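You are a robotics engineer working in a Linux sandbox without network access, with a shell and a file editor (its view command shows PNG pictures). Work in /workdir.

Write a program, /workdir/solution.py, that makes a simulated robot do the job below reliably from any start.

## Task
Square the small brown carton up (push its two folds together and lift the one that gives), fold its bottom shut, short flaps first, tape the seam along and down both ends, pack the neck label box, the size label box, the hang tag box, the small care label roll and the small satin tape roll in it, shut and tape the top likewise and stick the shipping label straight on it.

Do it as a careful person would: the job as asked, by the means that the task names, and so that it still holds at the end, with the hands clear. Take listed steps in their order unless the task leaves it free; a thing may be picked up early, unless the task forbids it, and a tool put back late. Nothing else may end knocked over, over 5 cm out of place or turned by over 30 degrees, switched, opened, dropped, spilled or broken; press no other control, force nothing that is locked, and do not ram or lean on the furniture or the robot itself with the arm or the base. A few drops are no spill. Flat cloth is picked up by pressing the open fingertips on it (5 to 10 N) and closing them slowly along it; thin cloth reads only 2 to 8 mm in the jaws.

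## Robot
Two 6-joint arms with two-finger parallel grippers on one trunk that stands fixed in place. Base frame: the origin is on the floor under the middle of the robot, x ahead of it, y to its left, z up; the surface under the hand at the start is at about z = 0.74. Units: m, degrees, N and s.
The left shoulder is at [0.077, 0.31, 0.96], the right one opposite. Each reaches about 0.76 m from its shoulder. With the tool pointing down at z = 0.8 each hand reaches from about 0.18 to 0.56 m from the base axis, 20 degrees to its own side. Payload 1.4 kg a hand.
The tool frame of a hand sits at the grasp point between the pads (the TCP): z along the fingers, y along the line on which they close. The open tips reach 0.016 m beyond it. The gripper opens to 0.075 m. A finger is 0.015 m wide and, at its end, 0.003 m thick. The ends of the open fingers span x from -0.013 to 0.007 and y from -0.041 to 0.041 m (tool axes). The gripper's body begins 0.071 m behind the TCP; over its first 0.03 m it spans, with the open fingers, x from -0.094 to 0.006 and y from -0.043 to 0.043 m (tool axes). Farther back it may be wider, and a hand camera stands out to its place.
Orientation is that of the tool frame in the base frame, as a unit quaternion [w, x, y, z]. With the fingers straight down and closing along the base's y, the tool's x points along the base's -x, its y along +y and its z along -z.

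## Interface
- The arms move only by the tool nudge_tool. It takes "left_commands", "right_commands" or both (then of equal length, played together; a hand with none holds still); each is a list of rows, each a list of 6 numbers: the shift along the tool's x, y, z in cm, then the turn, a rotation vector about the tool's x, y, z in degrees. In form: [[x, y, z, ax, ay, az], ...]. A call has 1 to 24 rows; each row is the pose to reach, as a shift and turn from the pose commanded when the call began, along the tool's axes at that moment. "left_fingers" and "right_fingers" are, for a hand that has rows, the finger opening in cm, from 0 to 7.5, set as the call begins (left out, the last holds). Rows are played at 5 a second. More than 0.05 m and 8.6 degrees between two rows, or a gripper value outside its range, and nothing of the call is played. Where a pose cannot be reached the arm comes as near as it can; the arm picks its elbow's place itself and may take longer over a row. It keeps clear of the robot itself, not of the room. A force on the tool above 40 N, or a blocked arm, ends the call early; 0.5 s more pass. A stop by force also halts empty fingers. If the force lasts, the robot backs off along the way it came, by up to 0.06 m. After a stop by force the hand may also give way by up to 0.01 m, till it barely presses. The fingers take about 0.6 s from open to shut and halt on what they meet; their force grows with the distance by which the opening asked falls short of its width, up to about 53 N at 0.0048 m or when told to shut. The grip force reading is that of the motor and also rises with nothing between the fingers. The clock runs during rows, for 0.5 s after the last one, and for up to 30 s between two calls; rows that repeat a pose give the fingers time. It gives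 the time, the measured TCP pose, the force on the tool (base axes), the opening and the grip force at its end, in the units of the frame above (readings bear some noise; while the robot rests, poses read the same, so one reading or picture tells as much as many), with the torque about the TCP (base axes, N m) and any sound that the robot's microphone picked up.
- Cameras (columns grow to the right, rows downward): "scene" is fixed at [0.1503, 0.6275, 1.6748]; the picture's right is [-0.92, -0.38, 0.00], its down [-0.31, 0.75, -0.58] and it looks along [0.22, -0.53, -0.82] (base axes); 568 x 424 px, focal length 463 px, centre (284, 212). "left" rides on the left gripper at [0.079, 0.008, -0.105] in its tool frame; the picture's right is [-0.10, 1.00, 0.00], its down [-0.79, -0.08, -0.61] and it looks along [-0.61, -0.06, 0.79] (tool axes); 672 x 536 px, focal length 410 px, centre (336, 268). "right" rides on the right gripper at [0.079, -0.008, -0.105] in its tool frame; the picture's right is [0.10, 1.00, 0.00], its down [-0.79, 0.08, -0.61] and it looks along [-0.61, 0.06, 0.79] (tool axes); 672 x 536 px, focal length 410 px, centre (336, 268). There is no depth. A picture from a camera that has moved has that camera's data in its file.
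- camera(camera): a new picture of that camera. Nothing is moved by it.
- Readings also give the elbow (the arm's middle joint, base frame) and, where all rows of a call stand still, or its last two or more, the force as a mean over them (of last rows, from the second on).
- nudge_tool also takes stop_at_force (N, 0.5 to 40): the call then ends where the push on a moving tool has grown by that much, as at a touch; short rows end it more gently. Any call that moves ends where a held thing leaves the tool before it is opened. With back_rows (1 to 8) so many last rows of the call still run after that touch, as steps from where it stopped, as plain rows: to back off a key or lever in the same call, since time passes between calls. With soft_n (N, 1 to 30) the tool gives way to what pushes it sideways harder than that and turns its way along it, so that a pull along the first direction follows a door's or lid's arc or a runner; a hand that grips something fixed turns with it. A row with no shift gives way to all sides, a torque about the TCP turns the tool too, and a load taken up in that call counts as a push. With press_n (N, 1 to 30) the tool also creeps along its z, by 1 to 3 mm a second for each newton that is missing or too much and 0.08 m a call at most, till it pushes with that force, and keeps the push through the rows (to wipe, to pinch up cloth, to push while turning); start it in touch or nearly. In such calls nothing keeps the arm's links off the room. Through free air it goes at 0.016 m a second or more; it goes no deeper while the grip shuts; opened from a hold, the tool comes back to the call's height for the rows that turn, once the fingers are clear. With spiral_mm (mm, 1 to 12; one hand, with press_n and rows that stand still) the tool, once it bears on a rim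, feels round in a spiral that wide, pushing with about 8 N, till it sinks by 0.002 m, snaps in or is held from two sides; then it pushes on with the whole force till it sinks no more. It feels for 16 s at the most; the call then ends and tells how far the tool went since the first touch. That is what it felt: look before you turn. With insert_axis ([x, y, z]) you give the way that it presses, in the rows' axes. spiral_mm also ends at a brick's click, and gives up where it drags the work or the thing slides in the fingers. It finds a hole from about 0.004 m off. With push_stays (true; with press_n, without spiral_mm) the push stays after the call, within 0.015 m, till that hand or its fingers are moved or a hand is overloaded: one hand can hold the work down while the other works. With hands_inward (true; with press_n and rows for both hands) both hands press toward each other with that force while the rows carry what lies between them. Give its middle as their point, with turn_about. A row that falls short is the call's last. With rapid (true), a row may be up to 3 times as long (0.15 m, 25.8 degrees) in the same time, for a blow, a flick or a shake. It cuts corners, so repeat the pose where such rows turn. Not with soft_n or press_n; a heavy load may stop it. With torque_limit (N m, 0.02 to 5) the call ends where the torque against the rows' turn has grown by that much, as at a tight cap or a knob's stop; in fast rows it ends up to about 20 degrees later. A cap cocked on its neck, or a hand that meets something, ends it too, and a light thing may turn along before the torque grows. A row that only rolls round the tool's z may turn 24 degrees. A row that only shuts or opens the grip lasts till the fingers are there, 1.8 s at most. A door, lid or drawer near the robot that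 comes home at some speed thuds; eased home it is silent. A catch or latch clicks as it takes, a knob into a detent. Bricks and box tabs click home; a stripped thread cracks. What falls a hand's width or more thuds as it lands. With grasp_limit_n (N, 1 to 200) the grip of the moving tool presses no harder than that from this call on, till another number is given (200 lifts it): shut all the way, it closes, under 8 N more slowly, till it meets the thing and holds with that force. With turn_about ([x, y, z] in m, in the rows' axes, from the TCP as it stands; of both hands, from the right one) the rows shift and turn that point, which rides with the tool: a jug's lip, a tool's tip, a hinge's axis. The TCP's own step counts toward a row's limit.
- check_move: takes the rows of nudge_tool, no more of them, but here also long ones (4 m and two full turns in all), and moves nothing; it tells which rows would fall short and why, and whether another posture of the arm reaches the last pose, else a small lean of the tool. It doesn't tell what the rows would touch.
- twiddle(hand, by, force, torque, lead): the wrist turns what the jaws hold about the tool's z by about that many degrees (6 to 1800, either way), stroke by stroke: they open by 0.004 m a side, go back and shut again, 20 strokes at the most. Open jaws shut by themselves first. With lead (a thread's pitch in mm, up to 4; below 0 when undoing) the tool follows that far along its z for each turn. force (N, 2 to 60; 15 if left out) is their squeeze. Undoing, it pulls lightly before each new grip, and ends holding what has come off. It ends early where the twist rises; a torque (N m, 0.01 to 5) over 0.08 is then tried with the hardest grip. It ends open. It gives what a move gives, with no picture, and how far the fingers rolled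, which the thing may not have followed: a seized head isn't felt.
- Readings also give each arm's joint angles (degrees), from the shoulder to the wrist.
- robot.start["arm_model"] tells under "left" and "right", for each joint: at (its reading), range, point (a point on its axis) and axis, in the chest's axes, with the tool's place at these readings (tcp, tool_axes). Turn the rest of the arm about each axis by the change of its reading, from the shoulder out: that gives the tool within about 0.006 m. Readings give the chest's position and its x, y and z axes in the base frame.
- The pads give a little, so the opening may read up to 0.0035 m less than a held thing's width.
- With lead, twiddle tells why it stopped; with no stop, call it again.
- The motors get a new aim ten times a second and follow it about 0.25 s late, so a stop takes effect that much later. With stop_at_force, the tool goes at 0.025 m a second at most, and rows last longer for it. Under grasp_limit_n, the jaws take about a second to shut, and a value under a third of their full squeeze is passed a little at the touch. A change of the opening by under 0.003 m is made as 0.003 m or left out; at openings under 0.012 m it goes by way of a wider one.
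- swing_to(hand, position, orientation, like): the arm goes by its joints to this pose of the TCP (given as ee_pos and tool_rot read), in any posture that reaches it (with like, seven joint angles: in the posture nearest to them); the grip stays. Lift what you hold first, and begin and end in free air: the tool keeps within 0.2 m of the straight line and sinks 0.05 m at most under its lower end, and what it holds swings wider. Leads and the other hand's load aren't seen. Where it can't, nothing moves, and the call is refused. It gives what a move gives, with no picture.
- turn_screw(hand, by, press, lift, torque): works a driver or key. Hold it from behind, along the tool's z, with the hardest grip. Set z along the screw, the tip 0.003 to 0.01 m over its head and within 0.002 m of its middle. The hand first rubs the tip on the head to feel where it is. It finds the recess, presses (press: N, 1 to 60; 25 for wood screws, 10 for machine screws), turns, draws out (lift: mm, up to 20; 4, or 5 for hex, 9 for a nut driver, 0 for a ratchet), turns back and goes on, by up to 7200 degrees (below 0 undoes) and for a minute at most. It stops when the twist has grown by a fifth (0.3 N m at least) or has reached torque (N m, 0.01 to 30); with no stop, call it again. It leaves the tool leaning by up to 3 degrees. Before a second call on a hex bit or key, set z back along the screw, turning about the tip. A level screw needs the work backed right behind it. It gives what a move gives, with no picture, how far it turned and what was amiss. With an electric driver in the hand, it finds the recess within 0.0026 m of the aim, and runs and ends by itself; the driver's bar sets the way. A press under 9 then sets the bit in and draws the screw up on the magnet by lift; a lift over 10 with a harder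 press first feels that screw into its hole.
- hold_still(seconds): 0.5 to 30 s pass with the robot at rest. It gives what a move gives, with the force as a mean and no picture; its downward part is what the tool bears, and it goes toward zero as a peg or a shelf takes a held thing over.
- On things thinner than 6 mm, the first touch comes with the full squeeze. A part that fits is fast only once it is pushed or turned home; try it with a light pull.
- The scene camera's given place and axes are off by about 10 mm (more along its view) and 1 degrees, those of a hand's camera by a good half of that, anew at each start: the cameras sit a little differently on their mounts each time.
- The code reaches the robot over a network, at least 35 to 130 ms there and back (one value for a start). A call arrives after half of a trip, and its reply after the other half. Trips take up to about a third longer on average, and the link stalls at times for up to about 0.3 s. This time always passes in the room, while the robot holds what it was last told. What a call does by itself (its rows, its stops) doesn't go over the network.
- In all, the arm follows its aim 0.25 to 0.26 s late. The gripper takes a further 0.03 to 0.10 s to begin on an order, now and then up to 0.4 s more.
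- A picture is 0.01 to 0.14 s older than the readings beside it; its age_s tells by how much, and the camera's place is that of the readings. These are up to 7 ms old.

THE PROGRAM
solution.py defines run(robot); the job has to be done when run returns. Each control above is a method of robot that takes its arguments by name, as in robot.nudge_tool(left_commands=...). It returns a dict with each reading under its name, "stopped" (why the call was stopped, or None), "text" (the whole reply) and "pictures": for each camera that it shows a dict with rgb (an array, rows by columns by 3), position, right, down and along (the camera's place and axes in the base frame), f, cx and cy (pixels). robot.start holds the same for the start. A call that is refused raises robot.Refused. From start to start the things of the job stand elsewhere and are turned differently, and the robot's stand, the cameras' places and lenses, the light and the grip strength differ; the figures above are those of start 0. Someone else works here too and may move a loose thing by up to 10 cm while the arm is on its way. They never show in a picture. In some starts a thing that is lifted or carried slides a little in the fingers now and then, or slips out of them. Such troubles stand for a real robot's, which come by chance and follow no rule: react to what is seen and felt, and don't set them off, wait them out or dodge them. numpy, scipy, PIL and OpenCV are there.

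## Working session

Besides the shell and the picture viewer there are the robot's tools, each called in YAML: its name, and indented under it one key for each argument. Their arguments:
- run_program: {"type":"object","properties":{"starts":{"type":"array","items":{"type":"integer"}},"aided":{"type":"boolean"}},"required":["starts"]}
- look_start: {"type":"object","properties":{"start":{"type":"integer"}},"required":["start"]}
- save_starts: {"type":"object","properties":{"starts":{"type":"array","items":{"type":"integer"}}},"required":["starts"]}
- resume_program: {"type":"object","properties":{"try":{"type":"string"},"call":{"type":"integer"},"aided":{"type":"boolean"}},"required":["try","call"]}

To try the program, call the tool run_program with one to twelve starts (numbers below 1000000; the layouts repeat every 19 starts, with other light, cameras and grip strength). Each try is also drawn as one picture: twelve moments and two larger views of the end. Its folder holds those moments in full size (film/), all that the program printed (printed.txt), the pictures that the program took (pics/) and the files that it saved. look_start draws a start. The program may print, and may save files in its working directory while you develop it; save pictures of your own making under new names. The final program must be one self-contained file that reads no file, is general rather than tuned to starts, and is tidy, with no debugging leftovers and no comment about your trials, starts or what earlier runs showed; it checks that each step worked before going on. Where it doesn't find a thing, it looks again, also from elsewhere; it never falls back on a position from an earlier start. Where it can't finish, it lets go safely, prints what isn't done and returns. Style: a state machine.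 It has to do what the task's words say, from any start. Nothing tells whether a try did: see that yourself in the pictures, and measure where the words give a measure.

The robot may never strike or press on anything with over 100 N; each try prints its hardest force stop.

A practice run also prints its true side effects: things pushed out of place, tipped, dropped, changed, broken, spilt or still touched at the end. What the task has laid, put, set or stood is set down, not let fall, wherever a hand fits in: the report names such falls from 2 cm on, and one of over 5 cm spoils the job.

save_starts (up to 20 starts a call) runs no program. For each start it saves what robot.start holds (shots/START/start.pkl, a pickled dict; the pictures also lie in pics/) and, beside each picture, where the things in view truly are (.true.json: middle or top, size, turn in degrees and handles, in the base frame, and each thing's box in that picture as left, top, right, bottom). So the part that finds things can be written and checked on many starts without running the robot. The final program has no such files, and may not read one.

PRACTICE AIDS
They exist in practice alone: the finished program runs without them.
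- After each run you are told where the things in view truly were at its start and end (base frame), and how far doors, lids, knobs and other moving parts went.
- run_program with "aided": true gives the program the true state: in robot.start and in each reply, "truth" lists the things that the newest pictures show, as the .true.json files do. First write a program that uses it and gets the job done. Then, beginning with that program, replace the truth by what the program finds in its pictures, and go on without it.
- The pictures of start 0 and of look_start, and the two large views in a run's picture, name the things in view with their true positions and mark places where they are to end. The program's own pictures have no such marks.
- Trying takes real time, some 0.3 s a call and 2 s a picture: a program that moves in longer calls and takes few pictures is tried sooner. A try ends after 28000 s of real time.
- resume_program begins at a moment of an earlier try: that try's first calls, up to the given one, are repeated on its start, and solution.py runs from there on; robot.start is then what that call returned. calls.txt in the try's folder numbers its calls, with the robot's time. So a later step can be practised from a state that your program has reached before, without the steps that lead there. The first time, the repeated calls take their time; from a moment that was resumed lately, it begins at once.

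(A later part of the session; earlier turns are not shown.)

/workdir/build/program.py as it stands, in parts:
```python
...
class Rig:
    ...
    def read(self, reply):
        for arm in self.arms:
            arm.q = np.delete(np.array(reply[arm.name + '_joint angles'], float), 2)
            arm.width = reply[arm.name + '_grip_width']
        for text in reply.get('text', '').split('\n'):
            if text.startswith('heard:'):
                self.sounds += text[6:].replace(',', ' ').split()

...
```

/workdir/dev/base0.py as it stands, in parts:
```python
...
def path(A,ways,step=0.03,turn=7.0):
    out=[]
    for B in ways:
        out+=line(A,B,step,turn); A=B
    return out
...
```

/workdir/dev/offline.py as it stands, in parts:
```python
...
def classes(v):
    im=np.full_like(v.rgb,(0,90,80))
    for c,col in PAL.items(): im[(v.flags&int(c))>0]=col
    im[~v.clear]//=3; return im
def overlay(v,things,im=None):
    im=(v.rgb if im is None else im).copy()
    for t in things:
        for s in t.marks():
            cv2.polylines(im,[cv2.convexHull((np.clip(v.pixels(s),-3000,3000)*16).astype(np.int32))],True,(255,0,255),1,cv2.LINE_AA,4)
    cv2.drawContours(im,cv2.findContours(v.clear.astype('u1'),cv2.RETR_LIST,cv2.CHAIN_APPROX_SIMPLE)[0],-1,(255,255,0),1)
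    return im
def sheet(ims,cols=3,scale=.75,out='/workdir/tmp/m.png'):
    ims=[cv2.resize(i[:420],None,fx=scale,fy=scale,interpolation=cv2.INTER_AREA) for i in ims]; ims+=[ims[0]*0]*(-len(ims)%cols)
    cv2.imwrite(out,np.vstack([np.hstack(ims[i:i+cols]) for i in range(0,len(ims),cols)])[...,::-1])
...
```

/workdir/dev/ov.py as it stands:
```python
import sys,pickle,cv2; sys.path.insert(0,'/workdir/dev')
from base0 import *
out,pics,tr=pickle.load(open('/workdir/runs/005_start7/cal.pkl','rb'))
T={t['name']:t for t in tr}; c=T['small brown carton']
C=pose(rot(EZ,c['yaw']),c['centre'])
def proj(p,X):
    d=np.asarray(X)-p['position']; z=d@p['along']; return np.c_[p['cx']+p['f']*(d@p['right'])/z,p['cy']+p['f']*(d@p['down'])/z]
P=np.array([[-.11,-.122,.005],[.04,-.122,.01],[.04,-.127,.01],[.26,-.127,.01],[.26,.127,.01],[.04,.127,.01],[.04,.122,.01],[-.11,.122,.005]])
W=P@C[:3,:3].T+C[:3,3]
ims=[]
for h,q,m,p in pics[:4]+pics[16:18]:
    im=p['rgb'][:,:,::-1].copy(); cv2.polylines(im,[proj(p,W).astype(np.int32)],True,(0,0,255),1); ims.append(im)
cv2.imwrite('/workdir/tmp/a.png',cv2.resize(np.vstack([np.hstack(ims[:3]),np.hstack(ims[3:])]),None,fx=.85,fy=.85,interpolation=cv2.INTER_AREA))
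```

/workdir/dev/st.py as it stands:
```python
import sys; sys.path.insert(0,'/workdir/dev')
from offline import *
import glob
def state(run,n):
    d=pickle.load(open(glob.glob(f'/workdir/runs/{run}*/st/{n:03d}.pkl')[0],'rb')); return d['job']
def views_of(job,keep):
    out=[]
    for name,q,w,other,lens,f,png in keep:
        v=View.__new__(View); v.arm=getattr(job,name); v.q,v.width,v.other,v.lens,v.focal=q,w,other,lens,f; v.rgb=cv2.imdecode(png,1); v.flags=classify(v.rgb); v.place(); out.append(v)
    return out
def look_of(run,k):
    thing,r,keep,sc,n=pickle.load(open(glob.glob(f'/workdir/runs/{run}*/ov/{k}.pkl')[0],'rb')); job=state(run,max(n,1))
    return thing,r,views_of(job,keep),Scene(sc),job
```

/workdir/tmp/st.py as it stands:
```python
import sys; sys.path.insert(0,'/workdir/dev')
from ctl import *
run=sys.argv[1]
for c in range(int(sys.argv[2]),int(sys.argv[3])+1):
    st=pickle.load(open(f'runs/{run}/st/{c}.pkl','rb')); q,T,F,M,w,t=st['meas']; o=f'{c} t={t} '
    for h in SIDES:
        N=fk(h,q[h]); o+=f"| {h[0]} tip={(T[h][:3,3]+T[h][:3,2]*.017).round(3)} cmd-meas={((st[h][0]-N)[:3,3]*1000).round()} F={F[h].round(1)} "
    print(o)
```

run_program:
  starts: [4,6,9,13,16,1]
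  aided: true

```text
start 4: the program ran to its end; ended at 326 s after 210 calls; force stops 0; side effects: none; picture: runs/072_start4/film.png
truly, at the start (base frame, m): small brown carton middle [0.296, 0.101, 0.742], turned -68.0 degrees; small brown carton inside top [0.254, 0.085, 0.818], turned -68.0 degrees; size label box middle [0.303, 0.369, 0.755], turned -107.0 degrees; hang tag box middle [0.455, 0.343, 0.758], turned -160.0 degrees; small care label roll middle [0.424, 0.496, 0.756], turned 71.0 degrees; small satin tape roll middle [0.554, 0.179, 0.756], turned 5.0 degrees; shipping label middle [0.551, -0.241, 0.815], turned -111.0 degrees; small brown carton back bottom flap middle [0.268, -0.071, 0.751], turned to 0.0 degrees (shut 90.0, open 0.0); small brown carton front bottom flap middle [0.213, 0.068, 0.742], turned to 0.0 degrees (shut 90.0, open 0.0); small brown carton back wall middle [0.351, -0.038, 0.751], turned to 178.0 degrees (shut 90.0, open 0.0); small brown carton left bottom flap middle [0.204, 0.103, 0.748], turned to 0.0 degrees (shut 90.0, open 0.0); small brown carton left wall middle [0.283, 0.134, 0.748], turned to 2.0 degrees (shut 90.0, open 0.0); small brown carton right bottom flap middle [0.285, -0.102, 0.744], turned to -0.0 degrees (shut 90.0, open 0.0); small brown carton right wall middle [0.364, -0.071, 0.744], turned to 2.0 degrees (shut 90.0, open 0.0); small brown carton back top flap middle [0.434, -0.006, 0.751], turned to 0.0 degrees (shut 90.0, open 0.0); small brown carton front top flap middle [0.378, 0.134, 0.742], turned to 0.0 degrees (shut 90.0, open 0.0)
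truly, at the end (base frame, m): small brown carton middle [0.346, -0.056, 0.866], turned -47.0 degrees; neck label box middle [0.181, 0.462, 0.757], turned 92.0 degrees; small brown carton inside top [0.402, -0.004, 0.911], turned -47.0 degrees; size label box middle [0.303, 0.369, 0.755], turned -107.0 degrees; hang tag box middle [0.455, 0.343, 0.758], turned -160.0 degrees; small care label roll middle [0.424, 0.496, 0.756], turned 71.0 degrees; small satin tape roll middle [0.554, 0.179, 0.756], turned 5.0 degrees; shipping label middle [0.551, -0.241, 0.815], turned -111.0 degrees; red tape gun middle [0.33, -0.4, 0.769], turned -8.0 degrees; small brown carton left bottom flap middle [0.326, 0.078, 0.951], turned to 1.2 degrees (shut 90.0, open 0.0); small brown carton front top flap middle [0.347, -0.056, 0.778], turned to 1.2 degrees (shut 90.0, open 0.0); label feeder middle [0.582, -0.253, 0.777], turned -111.0 degrees; small brown carton front bottom flap middle [0.346, -0.056, 0.955], turned to 0.1 degrees (shut 90.0, open 0.0); small brown carton right top flap middle [0.478, -0.085, 0.782], turned to 0.9 degrees (shut 90.0, open 0.0); small brown carton right wall middle [0.478, -0.085, 0.866], turned to 90.5 degrees (shut 90.0, open 0.0); small brown carton back bottom flap middle [0.46, 0.052, 0.955], turned to -5.8 degrees (shut 90.0, open 0.0)
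truly, parts that move: small brown carton back bottom flap turns from 90 (shut) to 0 (open) degrees: 0 at the start, -14.1 to 0 on the way, -5.8 at the end; small brown carton front bottom flap turns from 90 (shut) to 0 (open) degrees: 0 at the start, 0 to 0.1 on the way, 0.1 at the end; small brown carton back wall turns from 90 (shut) to 0 (open) degrees: 178 at the start, 45 to 178 on the way, 89.5 at the end; small brown carton left bottom flap turns from 90 (shut) to 0 (open) degrees: 0 at the start, -0.1 to 1.5 on the way, 1.2 at the end; small brown carton left wall turns from 90 (shut) to 0 (open) degrees: 2 at the start, 2 to 135 on the way, 90.5 at the end; small brown carton right bottom flap turns from 90 (shut) to 0 (open) degrees: -0 at the start, -1.4 to 0.5 on the way, -1.1 at the end; small brown carton right wall turns from 90 (shut) to 0 (open) degrees: 2 at the start, 2 to 135 on the way, 90.5 at the end; small brown carton back top flap turns from 90 (shut) to 0 (open) degrees: 0 at the start, 0 to 0 on the way, -0 at the end
281 park_gun: a move was stopped (out of reach)
294 park_gun: a move was stopped (out of reach)
308 park_gun: a move was stopped (out of reach)
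322 park_gun: a move was stopped (out of reach)
end 16 park_gun 1

start 6: the program ran to its end; ended at 219 s after 131 calls; force stops 0; side effects: none; picture: runs/072_start6/film.png
truly, at the start (base frame, m): small brown carton middle [0.339, 0.008, 0.742], turned -123.0 degrees; neck label box middle [0.41, 0.203, 0.757], turned -78.0 degrees; small brown carton inside top [0.302, 0.033, 0.818], turned -123.0 degrees; size label box middle [0.212, 0.432, 0.755], turned -60.0 degrees; hang tag box middle [0.427, 0.453, 0.758], turned -14.0 degrees; small care label roll middle [0.389, 0.331, 0.756], turned -14.0 degrees; small satin tape roll middle [0.252, 0.277, 0.756], turned 135.0 degrees; shipping label middle [0.502, -0.223, 0.815], turned -92.0 degrees; small brown carton front bottom flap middle [0.265, 0.057, 0.742], turned to 0.0 degrees (shut 90.0, open 0.0); small brown carton left bottom flap middle [0.287, 0.084, 0.748], turned to 0.0 degrees (shut 90.0, open 0.0); small brown carton left wall middle [0.359, 0.038, 0.748], turned to 2.0 degrees (shut 90.0, open 0.0); small brown carton back bottom flap middle [0.183, -0.069, 0.751], turned to 0.0 degrees (shut 90.0, open 0.0); small brown carton back wall middle [0.258, -0.117, 0.751], turned to 178.0 degrees (shut 90.0, open 0.0); small brown carton front top flap middle [0.414, -0.04, 0.742], turned to 0.0 degrees (shut 90.0, open 0.0); small brown carton left top flap middle [0.43, -0.008, 0.748], turned to 0.0 degrees (shut 90.0, open 0.0); small brown carton back top flap middle [0.332, -0.166, 0.751], turned to 0.0 degrees (shut 90.0, open 0.0)
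truly, at the end (base frame, m): small brown carton middle [0.358, -0.015, 0.742], turned -94.0 degrees; neck label box middle [0.482, 0.242, 0.757], turned -8.0 degrees; size label box middle [0.212, 0.432, 0.755], turned -60.0 degrees; hang tag box middle [0.427, 0.453, 0.758], turned -14.0 degrees; small care label roll middle [0.389, 0.331, 0.756], turned -14.0 degrees; small satin tape roll middle [0.252, 0.277, 0.756], turned 135.0 degrees; shipping label middle [0.502, -0.223, 0.815], turned -92.0 degrees; small brown carton back bottom flap middle [0.264, -0.097, 0.867], turned to 0.0 degrees (shut 90.0, open 0.0); small brown carton right bottom flap middle [0.263, -0.164, 0.803], turned to -0.0 degrees (shut 90.0, open 0.0); small brown carton back wall middle [0.353, -0.102, 0.867], turned to 126.0 degrees (shut 90.0, open 0.0); small brown carton right wall middle [0.348, -0.17, 0.803], turned to 54.0 degrees (shut 90.0, open 0.0); small brown carton left bottom flap middle [0.278, 0.058, 0.806], turned to 0.0 degrees (shut 90.0, open 0.0); small brown carton front bottom flap middle [0.27, -0.009, 0.742], turned to 0.0 degrees (shut 90.0, open 0.0); small brown carton back top flap middle [0.441, -0.108, 0.866], turned to 1.2 degrees (shut 90.0, open 0.0); small brown carton left wall middle [0.363, 0.053, 0.806], turned to 54.0 degrees (shut 90.0, open 0.0); small brown carton left top flap middle [0.447, 0.047, 0.806], turned to 0.0 degrees (shut 90.0, open 0.0)
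truly, parts that move: small brown carton front bottom flap turns from 90 (shut) to 0 (open) degrees: 0 at the start, 0 to 0.1 on the way, 0 at the end; small brown carton left bottom flap turns from 90 (shut) to 0 (open) degrees: 0 at the start, 0 to 0 on the way, 0 at the end; small brown carton left wall turns from 90 (shut) to 0 (open) degrees: 2 at the start, 2 to 112.1 on the way, 54 at the end; small brown carton back bottom flap turns from 90 (shut) to 0 (open) degrees: 0 at the start, 0 to 0 on the way, 0 at the end; small brown carton back wall turns from 90 (shut) to 0 (open) degrees: 178 at the start, 67.9 to 178 on the way, 126 at the end; small brown carton front top flap turns from 90 (shut) to 0 (open) degrees: 0 at the start, 0 to 0.2 on the way, 0.2 at the end; small brown carton left top flap turns from 90 (shut) to 0 (open) degrees: 0 at the start, 0 to 0 on the way, 0 at the end; small brown carton back top flap turns from 90 (shut) to 0 (open) degrees: 0 at the start, 0 to 1.2 on the way, 1.2 at the end
178 stand_up: a move was stopped (out of reach)
190 stand_up: a move was stopped (out of reach)
203 stand_up: a move was stopped (out of reach)
216 stand_up: a move was stopped (out of reach)
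end 14 review_tube 0

start 9: the program ran to its end; ended at 278 s after 167 calls; force stops 0; side effects: none; picture: runs/072_start9/film.png
truly, at the start (base frame, m): small brown carton middle [0.348, 0.054, 0.742], turned -92.0 degrees; neck label box middle [0.33, 0.415, 0.757], turned -146.0 degrees; small brown carton inside top [0.304, 0.056, 0.818], turned -92.0 degrees; size label box middle [0.58, 0.444, 0.755], turned -122.0 degrees; hang tag box middle [0.463, 0.244, 0.758], turned 116.0 degrees; small care label roll middle [0.346, 0.282, 0.756], turned -72.0 degrees; small satin tape roll middle [0.451, 0.374, 0.756], turned -168.0 degrees; shipping label middle [0.646, -0.269, 0.815], turned -98.0 degrees; small brown carton back bottom flap middle [0.254, -0.092, 0.751], turned to 0.0 degrees (shut 90.0, open 0.0); small brown carton front bottom flap middle [0.26, 0.057, 0.742], turned to 0.0 degrees (shut 90.0, open 0.0); small brown carton back wall middle [0.343, -0.096, 0.751], turned to 178.0 degrees (shut 90.0, open 0.0); small brown carton left bottom flap middle [0.265, 0.092, 0.748], turned to 0.0 degrees (shut 90.0, open 0.0); small brown carton left wall middle [0.35, 0.089, 0.748], turned to 2.0 degrees (shut 90.0, open 0.0); small brown carton back top flap middle [0.431, -0.099, 0.751], turned to 0.0 degrees (shut 90.0, open 0.0); small brown carton front top flap middle [0.437, 0.051, 0.742], turned to 0.0 degrees (shut 90.0, open 0.0); small brown carton left top flap middle [0.435, 0.086, 0.748], turned to 0.0 degrees (shut 90.0, open 0.0)
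truly, at the end (base frame, m): small brown carton middle [0.492, 0.01, 0.742], turned -97.0 degrees; neck label box middle [0.33, 0.415, 0.757], turned -146.0 degrees; small brown carton inside top [0.448, 0.016, 0.818], turned -97.0 degrees; size label box middle [0.573, 0.439, 0.755], turned 174.0 degrees; hang tag box middle [0.463, 0.244, 0.758], turned 116.0 degrees; small care label roll middle [0.282, 0.302, 0.756], turned -67.0 degrees; small satin tape roll middle [0.451, 0.374, 0.756], turned -168.0 degrees; shipping label middle [0.646, -0.269, 0.815], turned -98.0 degrees; small brown carton front bottom flap middle [0.404, 0.022, 0.742], turned to 0.1 degrees (shut 90.0, open 0.0); small brown carton left bottom flap middle [0.412, 0.056, 0.748], turned to 0.0 degrees (shut 90.0, open 0.0); small brown carton back bottom flap middle [0.385, -0.127, 0.751], turned to 0.5 degrees (shut 90.0, open 0.0); red tape gun middle [0.379, -0.409, 0.769], turned -42.0 degrees; small brown carton right bottom flap middle [0.384, -0.162, 0.744], turned to -0.1 degrees (shut 90.0, open 0.0); small brown carton left wall middle [0.496, 0.045, 0.748], turned to 2.0 degrees (shut 90.0, open 0.0); small brown carton back wall middle [0.473, -0.138, 0.751], turned to 178.0 degrees (shut 90.0, open 0.0); small brown carton right wall middle [0.469, -0.173, 0.744], turned to 2.0 degrees (shut 90.0, open 0.0)
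truly, parts that move: small brown carton back bottom flap turns from 90 (shut) to 0 (open) degrees: 0 at the start, 0 to 0.5 on the way, 0.5 at the end; small brown carton front bottom flap turns from 90 (shut) to 0 (open) degrees: 0 at the start, 0 to 0.1 on the way, 0.1 at the end; small brown carton back wall turns from 90 (shut) to 0 (open) degrees: 178 at the start, 178 to 178 on the way, 178 at the end; small brown carton left bottom flap turns from 90 (shut) to 0 (open) degrees: 0 at the start, 0 to 0 on the way, 0 at the end; small brown carton left wall turns from 90 (shut) to 0 (open) degrees: 2 at the start, 2 to 2 on the way, 2 at the end; small brown carton back top flap turns from 90 (shut) to 0 (open) degrees: 0 at the start, 0 to 0.5 on the way, 0.5 at the end; small brown carton front top flap turns from 90 (shut) to 0 (open) degrees: 0 at the start, 0 to 0.1 on the way, 0.1 at the end; small brown carton left top flap turns from 90 (shut) to 0 (open) degrees: 0 at the start, 0 to 0.4 on the way, 0.2 at the end
119 there is no better place for the hang tag box yet
141 there is no better place for the hang tag box yet
163 drag_blank: no free way was found
201 square_up: the fingertips slid off the fold
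237 drag_blank: no free way was found
264 square_up: no free way was found
end 13 review_tube 0

start 13: the program ran to its end; ended at 611 s after 320 calls; force stops 0; side effects: none; picture: runs/072_start13/film.png
truly, at the start (base frame, m): neck label box middle [0.485, 0.262, 0.757], turned 143.0 degrees; small brown carton inside top [0.445, 0.051, 0.818], turned -122.0 degrees; size label box middle [0.506, 0.419, 0.755], turned 114.0 degrees; hang tag box middle [0.628, 0.239, 0.758], turned 171.0 degrees; small care label roll middle [0.674, 0.095, 0.756], turned -109.0 degrees; small satin tape roll middle [0.366, 0.339, 0.756], turned 92.0 degrees; shipping label middle [0.698, -0.251, 0.815], turned -104.0 degrees; small brown carton back bottom flap middle [0.328, -0.053, 0.751], turned to 0.0 degrees (shut 90.0, open 0.0); small brown carton right bottom flap middle [0.313, -0.085, 0.744], turned to -0.0 degrees (shut 90.0, open 0.0); small brown carton back wall middle [0.404, -0.1, 0.751], turned to 178.0 degrees (shut 90.0, open 0.0); small brown carton right wall middle [0.385, -0.13, 0.744], turned to 2.0 degrees (shut 90.0, open 0.0); small brown carton front bottom flap middle [0.407, 0.074, 0.742], turned to 0.0 degrees (shut 90.0, open 0.0); small brown carton left bottom flap middle [0.429, 0.102, 0.748], turned to 0.0 degrees (shut 90.0, open 0.0); small brown carton back top flap middle [0.479, -0.147, 0.751], turned to 0.0 degrees (shut 90.0, open 0.0); small brown carton left wall middle [0.501, 0.057, 0.748], turned to 2.0 degrees (shut 90.0, open 0.0); small brown carton right top flap middle [0.457, -0.175, 0.744], turned to -0.0 degrees (shut 90.0, open 0.0)
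truly, at the end (base frame, m): small brown carton middle [0.249, 0.068, 0.861], turned -76.0 degrees; neck label box middle [0.506, 0.281, 0.757], turned 117.0 degrees; small brown carton inside top [0.321, 0.087, 0.909], turned -76.0 degrees; size label box middle [0.506, 0.419, 0.755], turned 114.0 degrees; hang tag box middle [0.628, 0.239, 0.758], turned 171.0 degrees; small care label roll middle [0.674, 0.095, 0.756], turned -109.0 degrees; small satin tape roll middle [0.366, 0.339, 0.756], turned 92.0 degrees; shipping label middle [0.698, -0.251, 0.815], turned -104.0 degrees; small brown carton back bottom flap middle [0.36, 0.09, 0.917], turned to 89.8 degrees (shut 90.0, open 0.0); red tape gun middle [0.528, -0.503, 0.769], turned 53.0 degrees; small brown carton back wall middle [0.399, 0.1, 0.867], turned to 92.6 degrees (shut 90.0, open 0.0); small brown carton right bottom flap middle [0.342, 0.013, 0.912], turned to 89.7 degrees (shut 90.0, open 0.0); small brown carton front bottom flap middle [0.284, 0.078, 0.914], turned to 89.8 degrees (shut 90.0, open 0.0); small brown carton left bottom flap middle [0.302, 0.155, 0.911], turned to 89.7 degrees (shut 90.0, open 0.0); small brown carton right wall middle [0.351, -0.024, 0.865], turned to 87.4 degrees (shut 90.0, open 0.0); small brown carton left wall middle [0.297, 0.193, 0.863], turned to 87.4 degrees (shut 90.0, open 0.0)
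truly, parts that move: small brown carton back bottom flap turns from 90 (shut) to 0 (open) degrees: 0 at the start, -13.6 to 90.3 on the way, 89.8 at the end; small brown carton right bottom flap turns from 90 (shut) to 0 (open) degrees: -0 at the start, -0 to 115.2 on the way, 89.7 at the end; small brown carton back wall turns from 90 (shut) to 0 (open) degrees: 178 at the start, 45 to 178 on the way, 92.6 at the end; small brown carton right wall turns from 90 (shut) to 0 (open) degrees: 2 at the start, 2 to 135 on the way, 87.4 at the end; small brown carton front bottom flap turns from 90 (shut) to 0 (open) degrees: 0 at the start, 0 to 90.3 on the way, 89.8 at the end; small brown carton left bottom flap turns from 90 (shut) to 0 (open) degrees: 0 at the start, 0 to 106.2 on the way, 89.7 at the end; small brown carton back top flap turns from 90 (shut) to 0 (open) degrees: 0 at the start, 0 to 2.8 on the way, 1.5 at the end; small brown carton left wall turns from 90 (shut) to 0 (open) degrees: 2 at the start, 2 to 135 on the way, 87.4 at the end
353 tape: a move was stopped (out of reach)
428 tape: a move was stopped (out of reach)
501 tape: a move was stopped (out of reach)
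566 the tape was not heard to catch
587 tape: a move was stopped (out of reach)
end 24 review_flaps 1

start 16: the program ran to its end; ended at 753 s after 390 calls; force stops 0; side effects: ship carton back bottom is still touched; picture: runs/072_start16/film.png
truly, at the start (base frame, m): small brown carton middle [0.468, -0.025, 0.742], turned -83.0 degrees; neck label box middle [0.498, 0.177, 0.757], turned -170.0 degrees; small brown carton inside top [0.423, -0.03, 0.818], turned -83.0 degrees; size label box middle [0.685, 0.249, 0.755], turned 117.0 degrees; hang tag box middle [0.341, 0.269, 0.758], turned 54.0 degrees; small care label roll middle [0.387, 0.146, 0.756], turned -14.0 degrees; small satin tape roll middle [0.656, 0.108, 0.756], turned 9.0 degrees; shipping label middle [0.652, -0.319, 0.815], turned -63.0 degrees; small brown carton front bottom flap middle [0.38, -0.035, 0.742], turned to 0.0 degrees (shut 90.0, open 0.0); small brown carton left bottom flap middle [0.379, 0.0, 0.748], turned to 0.0 degrees (shut 90.0, open 0.0); small brown carton back bottom flap middle [0.397, -0.184, 0.751], turned to 0.0 degrees (shut 90.0, open 0.0); small brown carton left wall middle [0.464, 0.01, 0.748], turned to 2.0 degrees (shut 90.0, open 0.0); small brown carton back wall middle [0.485, -0.174, 0.751], turned to 178.0 degrees (shut 90.0, open 0.0); small brown carton left top flap middle [0.548, 0.02, 0.748], turned to 0.0 degrees (shut 90.0, open 0.0); small brown carton front top flap middle [0.556, -0.015, 0.742], turned to 0.0 degrees (shut 90.0, open 0.0); small brown carton back top flap middle [0.573, -0.163, 0.751], turned to 0.0 degrees (shut 90.0, open 0.0)
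truly, at the end (base frame, m): small brown carton middle [0.266, -0.031, 0.736], turned -90.0 degrees; neck label box middle [0.591, 0.199, 0.757], turned 110.0 degrees; size label box middle [0.694, 0.261, 0.755], turned 174.0 degrees; hang tag box middle [0.341, 0.269, 0.758], turned 54.0 degrees; small care label roll middle [0.431, 0.338, 0.756], turned 14.0 degrees; small satin tape roll middle [0.656, 0.108, 0.756], turned 9.0 degrees; shipping label middle [0.652, -0.319, 0.815], turned -63.0 degrees; small brown carton back top flap middle [0.291, -0.038, 0.912], turned to 0.2 degrees (shut 90.0, open 0.0); small brown carton right top flap middle [0.315, -0.146, 0.839], turned to 1.2 degrees (shut 90.0, open 0.0); small brown carton left top flap middle [0.316, 0.076, 0.84], turned to 1.0 degrees (shut 90.0, open 0.0); small brown carton back wall middle [0.208, -0.038, 0.878], turned to 92.5 degrees (shut 90.0, open 0.0); small brown carton right wall middle [0.236, -0.146, 0.807], turned to 87.5 degrees (shut 90.0, open 0.0); small brown carton front top flap middle [0.348, -0.032, 0.77], turned to 0.9 degrees (shut 90.0, open 0.0); small brown carton left wall middle [0.238, 0.078, 0.808], turned to 87.5 degrees (shut 90.0, open 0.0); small brown carton right bottom flap middle [0.192, -0.108, 0.791], turned to 89.7 degrees (shut 90.0, open 0.0); small brown carton back bottom flap middle [0.175, -0.037, 0.824], turned to 89.2 degrees (shut 90.0, open 0.0)
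truly, parts that move: small brown carton front bottom flap turns from 90 (shut) to 0 (open) degrees: 0 at the start, 0 to 90.3 on the way, 89.9 at the end; small brown carton left bottom flap turns from 90 (shut) to 0 (open) degrees: 0 at the start, -0.4 to 105.8 on the way, 89.7 at the end; small brown carton back bottom flap turns from 90 (shut) to 0 (open) degrees: 0 at the start, -12.3 to 90.3 on the way, 89.2 at the end; small brown carton left wall turns from 90 (shut) to 0 (open) degrees: 2 at the start, 2 to 135 on the way, 87.5 at the end; small brown carton back wall turns from 90 (shut) to 0 (open) degrees: 178 at the start, 45 to 178 on the way, 92.5 at the end; small brown carton left top flap turns from 90 (shut) to 0 (open) degrees: 0 at the start, -1.1 to 8.6 on the way, 1 at the end; small brown carton front top flap turns from 90 (shut) to 0 (open) degrees: 0 at the start, -0.7 to 2.5 on the way, 0.9 at the end; small brown carton back top flap turns from 90 (shut) to 0 (open) degrees: 0 at the start, -0.3 to 0.9 on the way, 0.2 at the end
714 review_turn: the carton does not look as it should
726 review_turn: the carton does not look as it should
737 review_turn: the carton does not look as it should
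748 review_turn: the carton does not look as it should
end 45 review_turn 2

start 1: the program ran to its end; ended at 142 s after 88 calls; force stops 0; side effects: none; picture: runs/072_start1/film.png
truly, at the start (base frame, m): small brown carton middle [0.26, -0.195, 0.742], turned -116.0 degrees; neck label box middle [0.318, 0.024, 0.757], turned 42.0 degrees; small brown carton inside top [0.219, -0.175, 0.818], turned -116.0 degrees; size label box middle [0.423, 0.1, 0.755], turned 9.0 degrees; hang tag box middle [0.432, -0.31, 0.758], turned -178.0 degrees; small care label roll middle [0.555, -0.107, 0.756], turned -15.0 degrees; small satin tape roll middle [0.511, -0.24, 0.756], turned -67.0 degrees; shipping label middle [0.194, -0.531, 0.815], turned -156.0 degrees; small brown carton back top flap middle [0.275, -0.368, 0.751], turned to 0.0 degrees (shut 90.0, open 0.0); small brown carton back wall middle [0.195, -0.33, 0.751], turned to 178.0 degrees (shut 90.0, open 0.0); label feeder middle [0.208, -0.561, 0.777], turned -156.0 degrees; small brown carton left bottom flap middle [0.198, -0.126, 0.748], turned to 0.0 degrees (shut 90.0, open 0.0); small brown carton left wall middle [0.275, -0.163, 0.748], turned to 2.0 degrees (shut 90.0, open 0.0); small brown carton front bottom flap middle [0.18, -0.156, 0.742], turned to 0.0 degrees (shut 90.0, open 0.0); small brown carton front top flap middle [0.34, -0.233, 0.742], turned to 0.0 degrees (shut 90.0, open 0.0); small brown carton back bottom flap middle [0.115, -0.291, 0.751], turned to 0.0 degrees (shut 90.0, open 0.0)
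truly, at the end (base frame, m): small brown carton middle [0.26, -0.195, 0.742], turned -116.0 degrees; neck label box middle [0.318, 0.024, 0.757], turned 42.0 degrees; small brown carton inside top [0.219, -0.175, 0.818], turned -116.0 degrees; size label box middle [0.423, 0.1, 0.755], turned 9.0 degrees; hang tag box middle [0.432, -0.31, 0.758], turned -178.0 degrees; small care label roll middle [0.555, -0.107, 0.756], turned -15.0 degrees; small satin tape roll middle [0.511, -0.24, 0.756], turned -67.0 degrees; shipping label middle [0.194, -0.531, 0.815], turned -156.0 degrees; small brown carton left wall middle [0.275, -0.163, 0.748], turned to 2.0 degrees (shut 90.0, open 0.0); small brown carton left bottom flap middle [0.198, -0.126, 0.748], turned to 0.0 degrees (shut 90.0, open 0.0); small brown carton left top flap middle [0.351, -0.2, 0.748], turned to 0.0 degrees (shut 90.0, open 0.0); small brown carton front bottom flap middle [0.18, -0.156, 0.742], turned to 0.0 degrees (shut 90.0, open 0.0); small brown carton front top flap middle [0.34, -0.233, 0.742], turned to 0.0 degrees (shut 90.0, open 0.0); small brown carton back top flap middle [0.275, -0.368, 0.751], turned to 0.0 degrees (shut 90.0, open 0.0); label feeder middle [0.208, -0.561, 0.777], turned -156.0 degrees; small brown carton back wall middle [0.195, -0.33, 0.751], turned to 178.0 degrees (shut 90.0, open 0.0)
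truly, parts that move: small brown carton back top flap turns from 90 (shut) to 0 (open) degrees: 0 at the start, 0 to 0 on the way, 0 at the end; small brown carton back wall turns from 90 (shut) to 0 (open) degrees: 178 at the start, 178 to 178 on the way, 178 at the end; small brown carton left bottom flap turns from 90 (shut) to 0 (open) degrees: 0 at the start, 0 to 0 on the way, 0 at the end; small brown carton left wall turns from 90 (shut) to 0 (open) degrees: 2 at the start, 2 to 2 on the way, 2 at the end; small brown carton front bottom flap turns from 90 (shut) to 0 (open) degrees: 0 at the start, 0 to 0 on the way, 0 at the end; small brown carton front top flap turns from 90 (shut) to 0 (open) degrees: 0 at the start, 0 to 0 on the way, 0 at the end; small brown carton back bottom flap turns from 90 (shut) to 0 (open) degrees: 0 at the start, 0 to 0 on the way, 0 at the end; small brown carton left top flap turns from 90 (shut) to 0 (open) degrees: 0 at the start, 0 to 0 on the way, 0 at the end
104 clear_space: the neck label box is not where it was
116 clear_space: the neck label box is not where it was
127 clear_space: the neck label box is not where it was
138 clear_space: the neck label box is not where it was
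end 5 clear_space 0
```

```bash
cd /workdir; sort -k2 -n tmp/mem.txt | tail -1; sort -k4 -n tmp/mem.txt | tail -1; dev/sum.sh 072 | grep -v PRINT | awk '!s[substr($0,index($0,"TEXT"),60) $5]++' | cut -c1-220; grep LAYOUT runs/072*/log.txt | cut -c1-200
```

```text
00:09:56 1104 2879 0.92
00:05:56 383 3601 1.10
== 072_start1
  last: 88 142 5 clear_space | 88 142
== 072_start13
  [157 308 17 tape] 176   351   TEXT right hand out of reach, approached as far as the arm can: row 13 (row 13: the arm would meet the other arm; short by 0.004 m and 1.0 degrees)
  [157 308 17 tape] 179   359   TEXT the left forearm leant on something, up to 4 N
  [197 380 19 tape] 219   426   TEXT right hand out of reach, approached as far as the arm can: row 14 (row 14: the arm would meet the other arm; short by 0.014 m and 3.0 degrees)
  [197 380 19 tape] 222   434   TEXT the left forearm leant on something, up to 6 N
  [239 454 21 tape] 261   499   TEXT right hand out of reach, approached as far as the arm can: row 11 (row 11: the arm would meet the other arm; short by 0.007 m and 1.0 degrees)
  [282 534 23 tape] 308   586   TEXT right hand out of reach, approached as far as the arm can: row 11 (row 11: the arm would meet the other arm; short by 0.008 m and 1.0 degrees)
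  [282 534 23 tape] 311   594   TEXT the left forearm leant on something, up to 7 N
  last: 320 611 24 review_flaps | 320 611
== 072_start16
  last: 390 753 45 review_turn | 390 753
== 072_start4
  [174 271 12 park_gun] 178   279   TEXT right hand out of reach, approached as far as the arm can: row 4 (row 4: the arm would meet the robot's body; short by 0.006 m and 0.0 degrees)
  [183 284 13 park_gun] 187   293   TEXT right hand out of reach, approached as far as the arm can: row 4 (row 4: the arm would meet the robot's body; short by 0.007 m and 0.0 degrees)
  [192 298 14 park_gun] 196   307   TEXT right hand out of reach, approached as far as the arm can: row 4 (row 4: the arm would meet the robot's body; short by 0.006 m and 0.0 degrees)
  [201 312 15 park_gun] 205   320   TEXT right hand out of reach, approached as far as the arm can: row 4 (row 4: the arm would meet the robot's body; short by 0.006 m and 0.0 degrees)
  last: 210 326 16 park_gun | 210 326
== 072_start6
  [91 165 7 stand_up]  94   176   TEXT right hand out of reach, approached as far as the arm can: row 2 (row 2: the arm would meet the robot's body; short by 0.005 m and 0.0 degrees)
  [102 184 9 stand_up] 104   188   TEXT right hand out of reach, approached as far as the arm can: row 2 (row 2: the arm would meet the robot's body; short by 0.003 m and 0.0 degrees)
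  [114 198 11 stand_up] 116   202   TEXT right hand out of reach, approached as far as the arm can: row 2 (row 2: the arm would meet the robot's body; short by 0.008 m and 1.0 degrees)
  [124 210 13 stand_up] 126   214   TEXT right hand out of reach, approached as far as the arm can: row 2 (row 2: the arm would meet the robot's body; short by 0.006 m and 0.0 degrees)
  last: 131 219 14 review_tube | 131 219
== 072_start9
  last: 167 278 13 review_tube | 167 278
runs/072_start1/log.txt: 60    95 LAYOUT (420,-10) -3.0 ly (410,0) 43.0 inve (390,10) 0.0 inve (430,-20) 43.0 up tape gun (75,-675) -11.7
runs/072_start13/log.txt: 47    76 LAYOUT (440,-10) -3.0 ly (410,-20) 35.0 in (410,10) 0.0 inve (430,-20) 43.0 up tape gun (525,-500) 52.7
runs/072_start16/log.txt: 48    74 LAYOUT (440,-10) -3.0 ly (410,20) 43.0 inv (410,10) 0.0 inve (430,-20) 43.0 up tape gun (500,-500) 51.6
runs/072_start4/log.txt: 84   112 LAYOUT (380,-30) -3.0 ly (410,0) 43.0 inve (390,10) 0.0 inve (430,-20) 51.0 up tape gun (325,-475) 42.6
runs/072_start6/log.txt: 53    89 LAYOUT (360,-30) -3.0 ly (410,20) 43.0 inv (350,10) 0.0 inve (430,0) 43.0 upri tape gun (325,-475) 42.6
runs/072_start9/log.txt: 61    82 LAYOUT (480,10) -11.0 ly (330,-80) 51.0 in (310,-10) 0.0 inv (330,-80) 51.0 up tape gun (375,-475) 46.9
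```

```bash
cd /workdir; sed -n '173,178p' runs/072_start13/calls.txt; grep -E 'STATE|fit|find|PRINT' runs/072_start1/log.txt | cut -c1-140 | tail -22; grep -E 'calib|fit|find|PRINT' runs/072_start9/log.txt | cut -c1-140 | head -30; grep -E 'STATE|fit|find|PRINT|TEXT|share' runs/072_start16/log.txt | sed -n '/check_tape/,$p' | cut -c1-150 | awk 'NR<22 || NR>58' | head -48
```

```text
173 344.5 s nudge_tool
174 346.6 s nudge_tool
175 348.2 s nudge_tool
176 351.4 s nudge_tool
177 352.2 s swing_to
178 353.0 s swing_to
 60    95     find q0.77 care label roll (560,-99) 0.0 | err (-3,-4) z756 -15 tilt 0 [ov9]
 60    95 STATE 1 clear_space
 62   101     fit q0.53 neck label box (320,29) 41.5 | err (-1,-2) z757 1 tilt 0 [ov10]
 62   101     find q0.37 neck label box (292,5) 42.2 | err (27,23) z757 -0 tilt 0 [ov11]
 64   104     fit q0.65 neck label box (318,30) 42.4 | err (1,-3) z757 -0 tilt 0 [ov12]
 64   104 PRINT clear_space: the neck label box is not where it was
 67   109 STATE 2 clear_space
 69   112     fit q0.49 neck label box (320,29) 40.9 | err (-1,-2) z757 1 tilt 0 [ov13]
 69   112     find q0.41 neck label box (285,-2) 42.3 | err (34,29) z757 -0 tilt 0 [ov14]
 71   116     fit q0.75 neck label box (319,30) 42.4 | err (0,-3) z757 -0 tilt 0 [ov15]
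 71   116 PRINT clear_space: the neck label box is not where it was
 74   120 STATE 3 clear_space
 76   123     fit q0.50 neck label box (320,28) 40.8 | err (-1,-1) z757 1 tilt 0 [ov16]
 76   123     find q0.42 neck label box (282,-5) 42.9 | err (37,33) z757 -1 tilt 0 [ov17]
 78   127     fit q0.66 neck label box (318,29) 42.4 | err (1,-2) z757 -0 tilt 0 [ov18]
 78   127 PRINT clear_space: the neck label box is not where it was
 81   131 STATE 4 clear_space
 83   134     fit q0.51 neck label box (320,29) 41.1 | err (-1,-2) z757 1 tilt 0 [ov19]
 83   134     find q0.44 neck label box (285,-2) 42.8 | err (34,29) z757 -1 tilt 0 [ov20]
 85   138     fit q0.67 neck label box (319,30) 42.3 | err (0,-2) z757 -0 tilt 0 [ov21]
 85   138 PRINT clear_space: the neck label box is not where it was
 88   142 STATE 5 clear_space
 59    74 calibrated carton (340,53) -2.2 lying w2 n0 f0 r0 l0 ([0.348, 0.054, 0.742], -92.0) [ 0.  -0.3  0.1  1.8 -0.6  0.5] [-0.2 -0.5 -0.
 59    74     find q0.44 board (652,87) 168.4 |  [ov0]
 59    74     find q0.88 tape gun (398,-297) 3.3 | err (1,0) z769 -1 tilt 0 [ov1]
 59    74     find q0.92 shipping label (637,-272) -8.6 | err (-1,1) z815 0 tilt 0 [ov2]
 59    74     find q0.76 neck label box (323,416) 33.3 | err (-0,-2) z757 0 tilt 0 [ov3]
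 59    74     find q0.60 size label box (600,451) -31.0 | err (-26,-9) z755 89 tilt 0 [ov4]
 61    82     find q0.88 size label box (576,440) 56.9 | err (-2,1) z755 1 tilt 0 [ov5]
 61    82     find q0.77 hang tag box (456,243) -63.7 | err (-1,-1) z758 -1 tilt 0 [ov6]
 61    82     find q0.80 satin tape roll (446,374) 0.0 | err (-2,-2) z756 12 tilt 0 [ov7]
 61    82     find q0.87 care label roll (337,281) 0.0 | err (1,-1) z756 -72 tilt 0 [ov8]
 63   104     fit q0.73 size label box (582,450) 57.3 | err (-9,-8) z755 0 tilt 0 [ov9]
 72   119     fit q0.90 size label box (569,438) -6.2 | err (-3,-1) z755 -0 tilt 0 [ov10]
 72   119 PRINT there is no better place for the hang tag box yet
 75   129     fit q0.89 care label roll (339,280) 64.5 | err (-1,1) z756 43 tilt 0 [ov11]
 84   141     fit q0.89 care label roll (276,301) 69.9 | err (-1,0) z756 43 tilt 0 [ov12]
 84   141 PRINT there is no better place for the hang tag box yet
 93   152     fit q0.91 carton (339,51) -2.9 lying w2 n0 f0 r0 l0 | err (1,2,0) 1 tilt 0 b0 l0 f0 W2 [ov13]
 98   163 PRINT drag_blank: no free way was found
114   189     fit q0.94 carton (494,13) -11.4 lying w2 n0 f0 r0 l0 | err (1,3,0) 0 tilt 0 l0 f0 W2 b0 r-0 [ov14]
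120   201 PRINT square_up: the fingertips slid off the fold
137   219     fit q0.50 carton (462,15) -4.1 lying w-0 n0 f0 r0 l0 | err (1,18,-2) -0 tilt 0 b0 f0 l0 W2 [ov15]
137   219     fit q0.00 carton (445,25) -11.0 inverted w44 n0 f0 r0 l0 | err (-36,-78,-125) 7 tilt 0 b0 f0 l0 W2 [ov16]
137   219     fit q0.50 carton (462,15) -4.1 lying w-0 n0 f0 r0 l0 | err (1,18,-3) -0 tilt 0 b0 f0 l0 W2 [ov17]
137   219     fit q0.50 carton (462,15) -4.1 lying w-0 n0 f0 r0 l0 | err (1,18,-2) -0 tilt 0 b0 f0 l0 W2 [ov18]
137   219     find q0.92 carton (452,-118) -4.2 lying w1 n0 f0 r0 l0 | err (0,2,0) -0 tilt 0 b0 f0 l0 W2 [ov19]
142   223     fit q0.86 carton (451,-117) -4.5 lying w2 n0 f0 r0 l0 | err (1,0,0) 0 tilt 0 b0 l0 W2 f0 [ov20]
148   237 PRINT drag_blank: no free way was found
164   264     fit q0.94 carton (483,8) -7.7 lying w2 n0 f0 r0 l0 | err (1,-0,0) 0 tilt 0 f0 l0 b0 r-0 W2 [ov21]
164   264 PRINT square_up: no free way was found
218   433 STATE 21 check_tape
221   437     fit q0.79 carton (411,27) 49.7 inverted w88 n90 f90 r90 l90 | err (1,1,-1) -0 tilt 90 r90 f90 b90 l90 W87 [ov29]
223   439     share True pic 50
225   442     share True pic 51
227   444     share True pic 52
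229   445     share True pic 53
229   445 STATE 22 turn_over
237   460     fit q0.69 carton (408,6) -1.4 inverted w90 n90 f90 r90 l90 | err (-0,8,-1) -1 tilt 90 l90 f90 W87 r90 b90 [ov30]
237   460 STATE 23 turn_over
246   481 STATE 24 review_turn
249   486     fit q0.65 carton (410,6) 5.1 upright w90 n0 f0 r0 l0 | err (2,1,-0) -1 tilt 90 r1 b0 l-1 f1 W87 [ov31]
249   486     fit q0.76 carton (409,7) 5.4 inverted w90 n90 f90 r90 l90 | err (3,-0,-75) -1 tilt 90 W87 r90 [ov32]
249   486 STATE 25 turn_over
258   509 STATE 26 review_turn
261   514     fit q0.57 carton (406,5) 9.4 upright w90 n0 f0 r0 l0 | err (-1,5,74) 0 tilt 90 W87 l1 [ov33]
261   514     fit q0.63 carton (405,8) 9.3 inverted w90 n90 f90 r90 l90 | err (-0,2,-1) 0 tilt 90 l90 f90 W87 b90 r90 [ov34]
261   514 STATE 27 turn_over
269   526     fit q0.69 carton (407,6) -0.8 inverted w90 n90 f90 r90 l90 | err (-0,8,-1) -1 tilt 90 l90 f90 W87 r90 b90 [ov35]
269   526 STATE 28 turn_over
278   547 STATE 29 review_turn
281   552     fit q0.56 carton (409,4) 6.2 upright w90 n0 f0 r0 l0 | err (1,4,-0) -1 tilt 90 r1 b0 l1 f0 W87 [ov36]
369   726     fit q0.12 carton (304,-27) 4.6 upright w90 n0 f0 r0 l0 | err (42,5,-55) -6 tilt 22 r1 b0 l1 f1 W88 [ov60]
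369   726     fit q0.08 carton (305,-26) 3.3 inverted w90 n90 f90 r90 l90 | err (42,2,-130) -5 tilt 22 r90 W88 [ov61]
369   726     find q0.09 carton (277,-30) -5.3 upright w90 n0 f0 r0 l0 | err (70,-6,-55) 4 tilt 22 r1 b0 l1 f1 W88 [ov62]
369   726     find q0.04 carton (274,-37) -4.0 inverted w90 n90 f90 r90 l90 | err (73,2,-130) 3 tilt 22 r90 W88 [ov63]
369   726 PRINT review_turn: the carton does not look as it should
372   731 STATE 43 review_turn
375   733     fit q0.30 carton (290,-30) -1.1 upright w90 n0 f0 r0 l0 | err (57,-0,-55) -0 tilt 22 b0 r1 l1 f1 W88 [ov64]
375   733     fit q0.25 carton (290,-30) -1.1 inverted w90 n90 f90 r90 l90 | err (57,-0,-130) -0 tilt 22 b89 W88 [ov65]
375   733     find q0.14 carton (268,-33) -0.1 upright w90 n0 f0 r0 l0 | err (-74,4,-55) -1 tilt 22 b0 r1 l1 f1 W88 [ov66]
375   733     find q0.16 carton (267,-34) 0.2 inverted w90 n90 f90 r90 l90 | err (-73,5,-130) -2 tilt 22 b89 W88 [ov67]
378   737     fit q0.12 carton (303,-28) 5.0 upright w90 n0 f0 r0 l0 | err (43,6,-56) -6 tilt 22 r1 b0 l1 W88 f1 [ov68]
378   737     fit q0.09 carton (298,-29) 1.2 inverted w90 n90 f90 r90 l90 | err (49,2,-131) -3 tilt 22 W88 b89 [ov69]
378   737     find q0.21 carton (269,-31) -0.6 upright w90 n0 f0 r0 l0 | err (-75,3,-56) -1 tilt 22 r1 b0 l1 W88 f1 [ov70]
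378   737     find q0.37 carton (256,-31) -1.7 inverted w90 n90 f90 r90 l90 | err (-63,4,-131) 0 tilt 22 W88 b89 [ov71]
378   737 PRINT review_turn: the carton does not look as it should
381   742 STATE 44 review_turn
384   744     fit q0.34 carton (288,-28) -0.9 upright w90 n0 f0 r0 l0 | err (58,-2,-56) -1 tilt 22 b0 l1 r1 W88 [ov72]
384   744     fit q0.27 carton (289,-29) -1.0 inverted w90 n90 f90 r90 l90 | err (57,-1,-131) -1 tilt 22 W88 b89 l90 [ov73]
384   744     find q0.13 carton (244,-25) -73.1 upright w90 n0 f0 r0 l0 | err (3,70,-56) 72 tilt 22 b0 l1 r1 W88 [ov74]
384   744     find q0.29 carton (243,-22) -76.0 inverted w90 n90 f90 r90 l90 | err (7,68,-131) 74 tilt 22 W88 b89 l90 [ov75]
387   748     fit q0.12 carton (304,-27) 5.3 upright w90 n0 f0 r0 l0 | err (41,5,-56) -6 tilt 22 r1 b0 l1 f1 W88 [ov76]
387   748     fit q0.14 carton (302,-28) -0.2 inverted w90 n90 f90 r90 l90 | err (44,-1,-131) -0 tilt 22 W88 b89 [ov77]
387   748     find q0.09 carton (277,-29) -5.2 upright w90 n0 f0 r0 l0 | err (69,-7,-56) 5 tilt 22 r1 b0 l1 f1 W88 [ov78]
387   748     find q0.04 carton (275,-37) -4.7 inverted w90 n90 f90 r90 l90 | err (71,2,-131) 4 tilt 22 W88 b89 [ov79]
387   748 PRINT review_turn: the carton does not look as it should
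390   753 STATE 45 review_turn
```

```bash
cd /workdir; cat > tmp/t6.py <<'E'
import sys; sys.path.insert(0,'/workdir/dev')
from st import *
ims=[]
for a in sys.argv[1:]:
    run,k=a.split(':'); run=run.replace('_','_start')+'/'
    thing,r,views,sc,job=look_of(run,k)
    for v in views[:2]: ims+=[overlay(v,[r[0]]),overlay(v,[],classes(v))]
sheet(ims,4,.6)
E
sed -i "s#runs/{run}\*/#runs/{run}*/#" dev/st.py; cp tmp/t6.py dev/ov.py; sed -i "s#+'/'##" dev/ov.py; python - <<'E'
s=open('/workdir/dev/st.py').read()
s=s.replace("glob.glob(f'/workdir/runs/{run}*/st/{n:03d}.pkl')[0]","min(glob.glob(f'/workdir/runs/{run}*/st/{n:03d}.pkl'),key=len)").replace("glob.glob(f'/workdir/runs/{run}*/ov/{k}.pkl')[0]","min(glob.glob(f'/workdir/runs/{run}*/ov/{k}.pkl'),key=len)")
open('/workdir/dev/st.py','w').write(s)
E
python dev/ov.py 072_16:30 072_16:31 072_1:10 072_1:12
```

```text
(no output)
```

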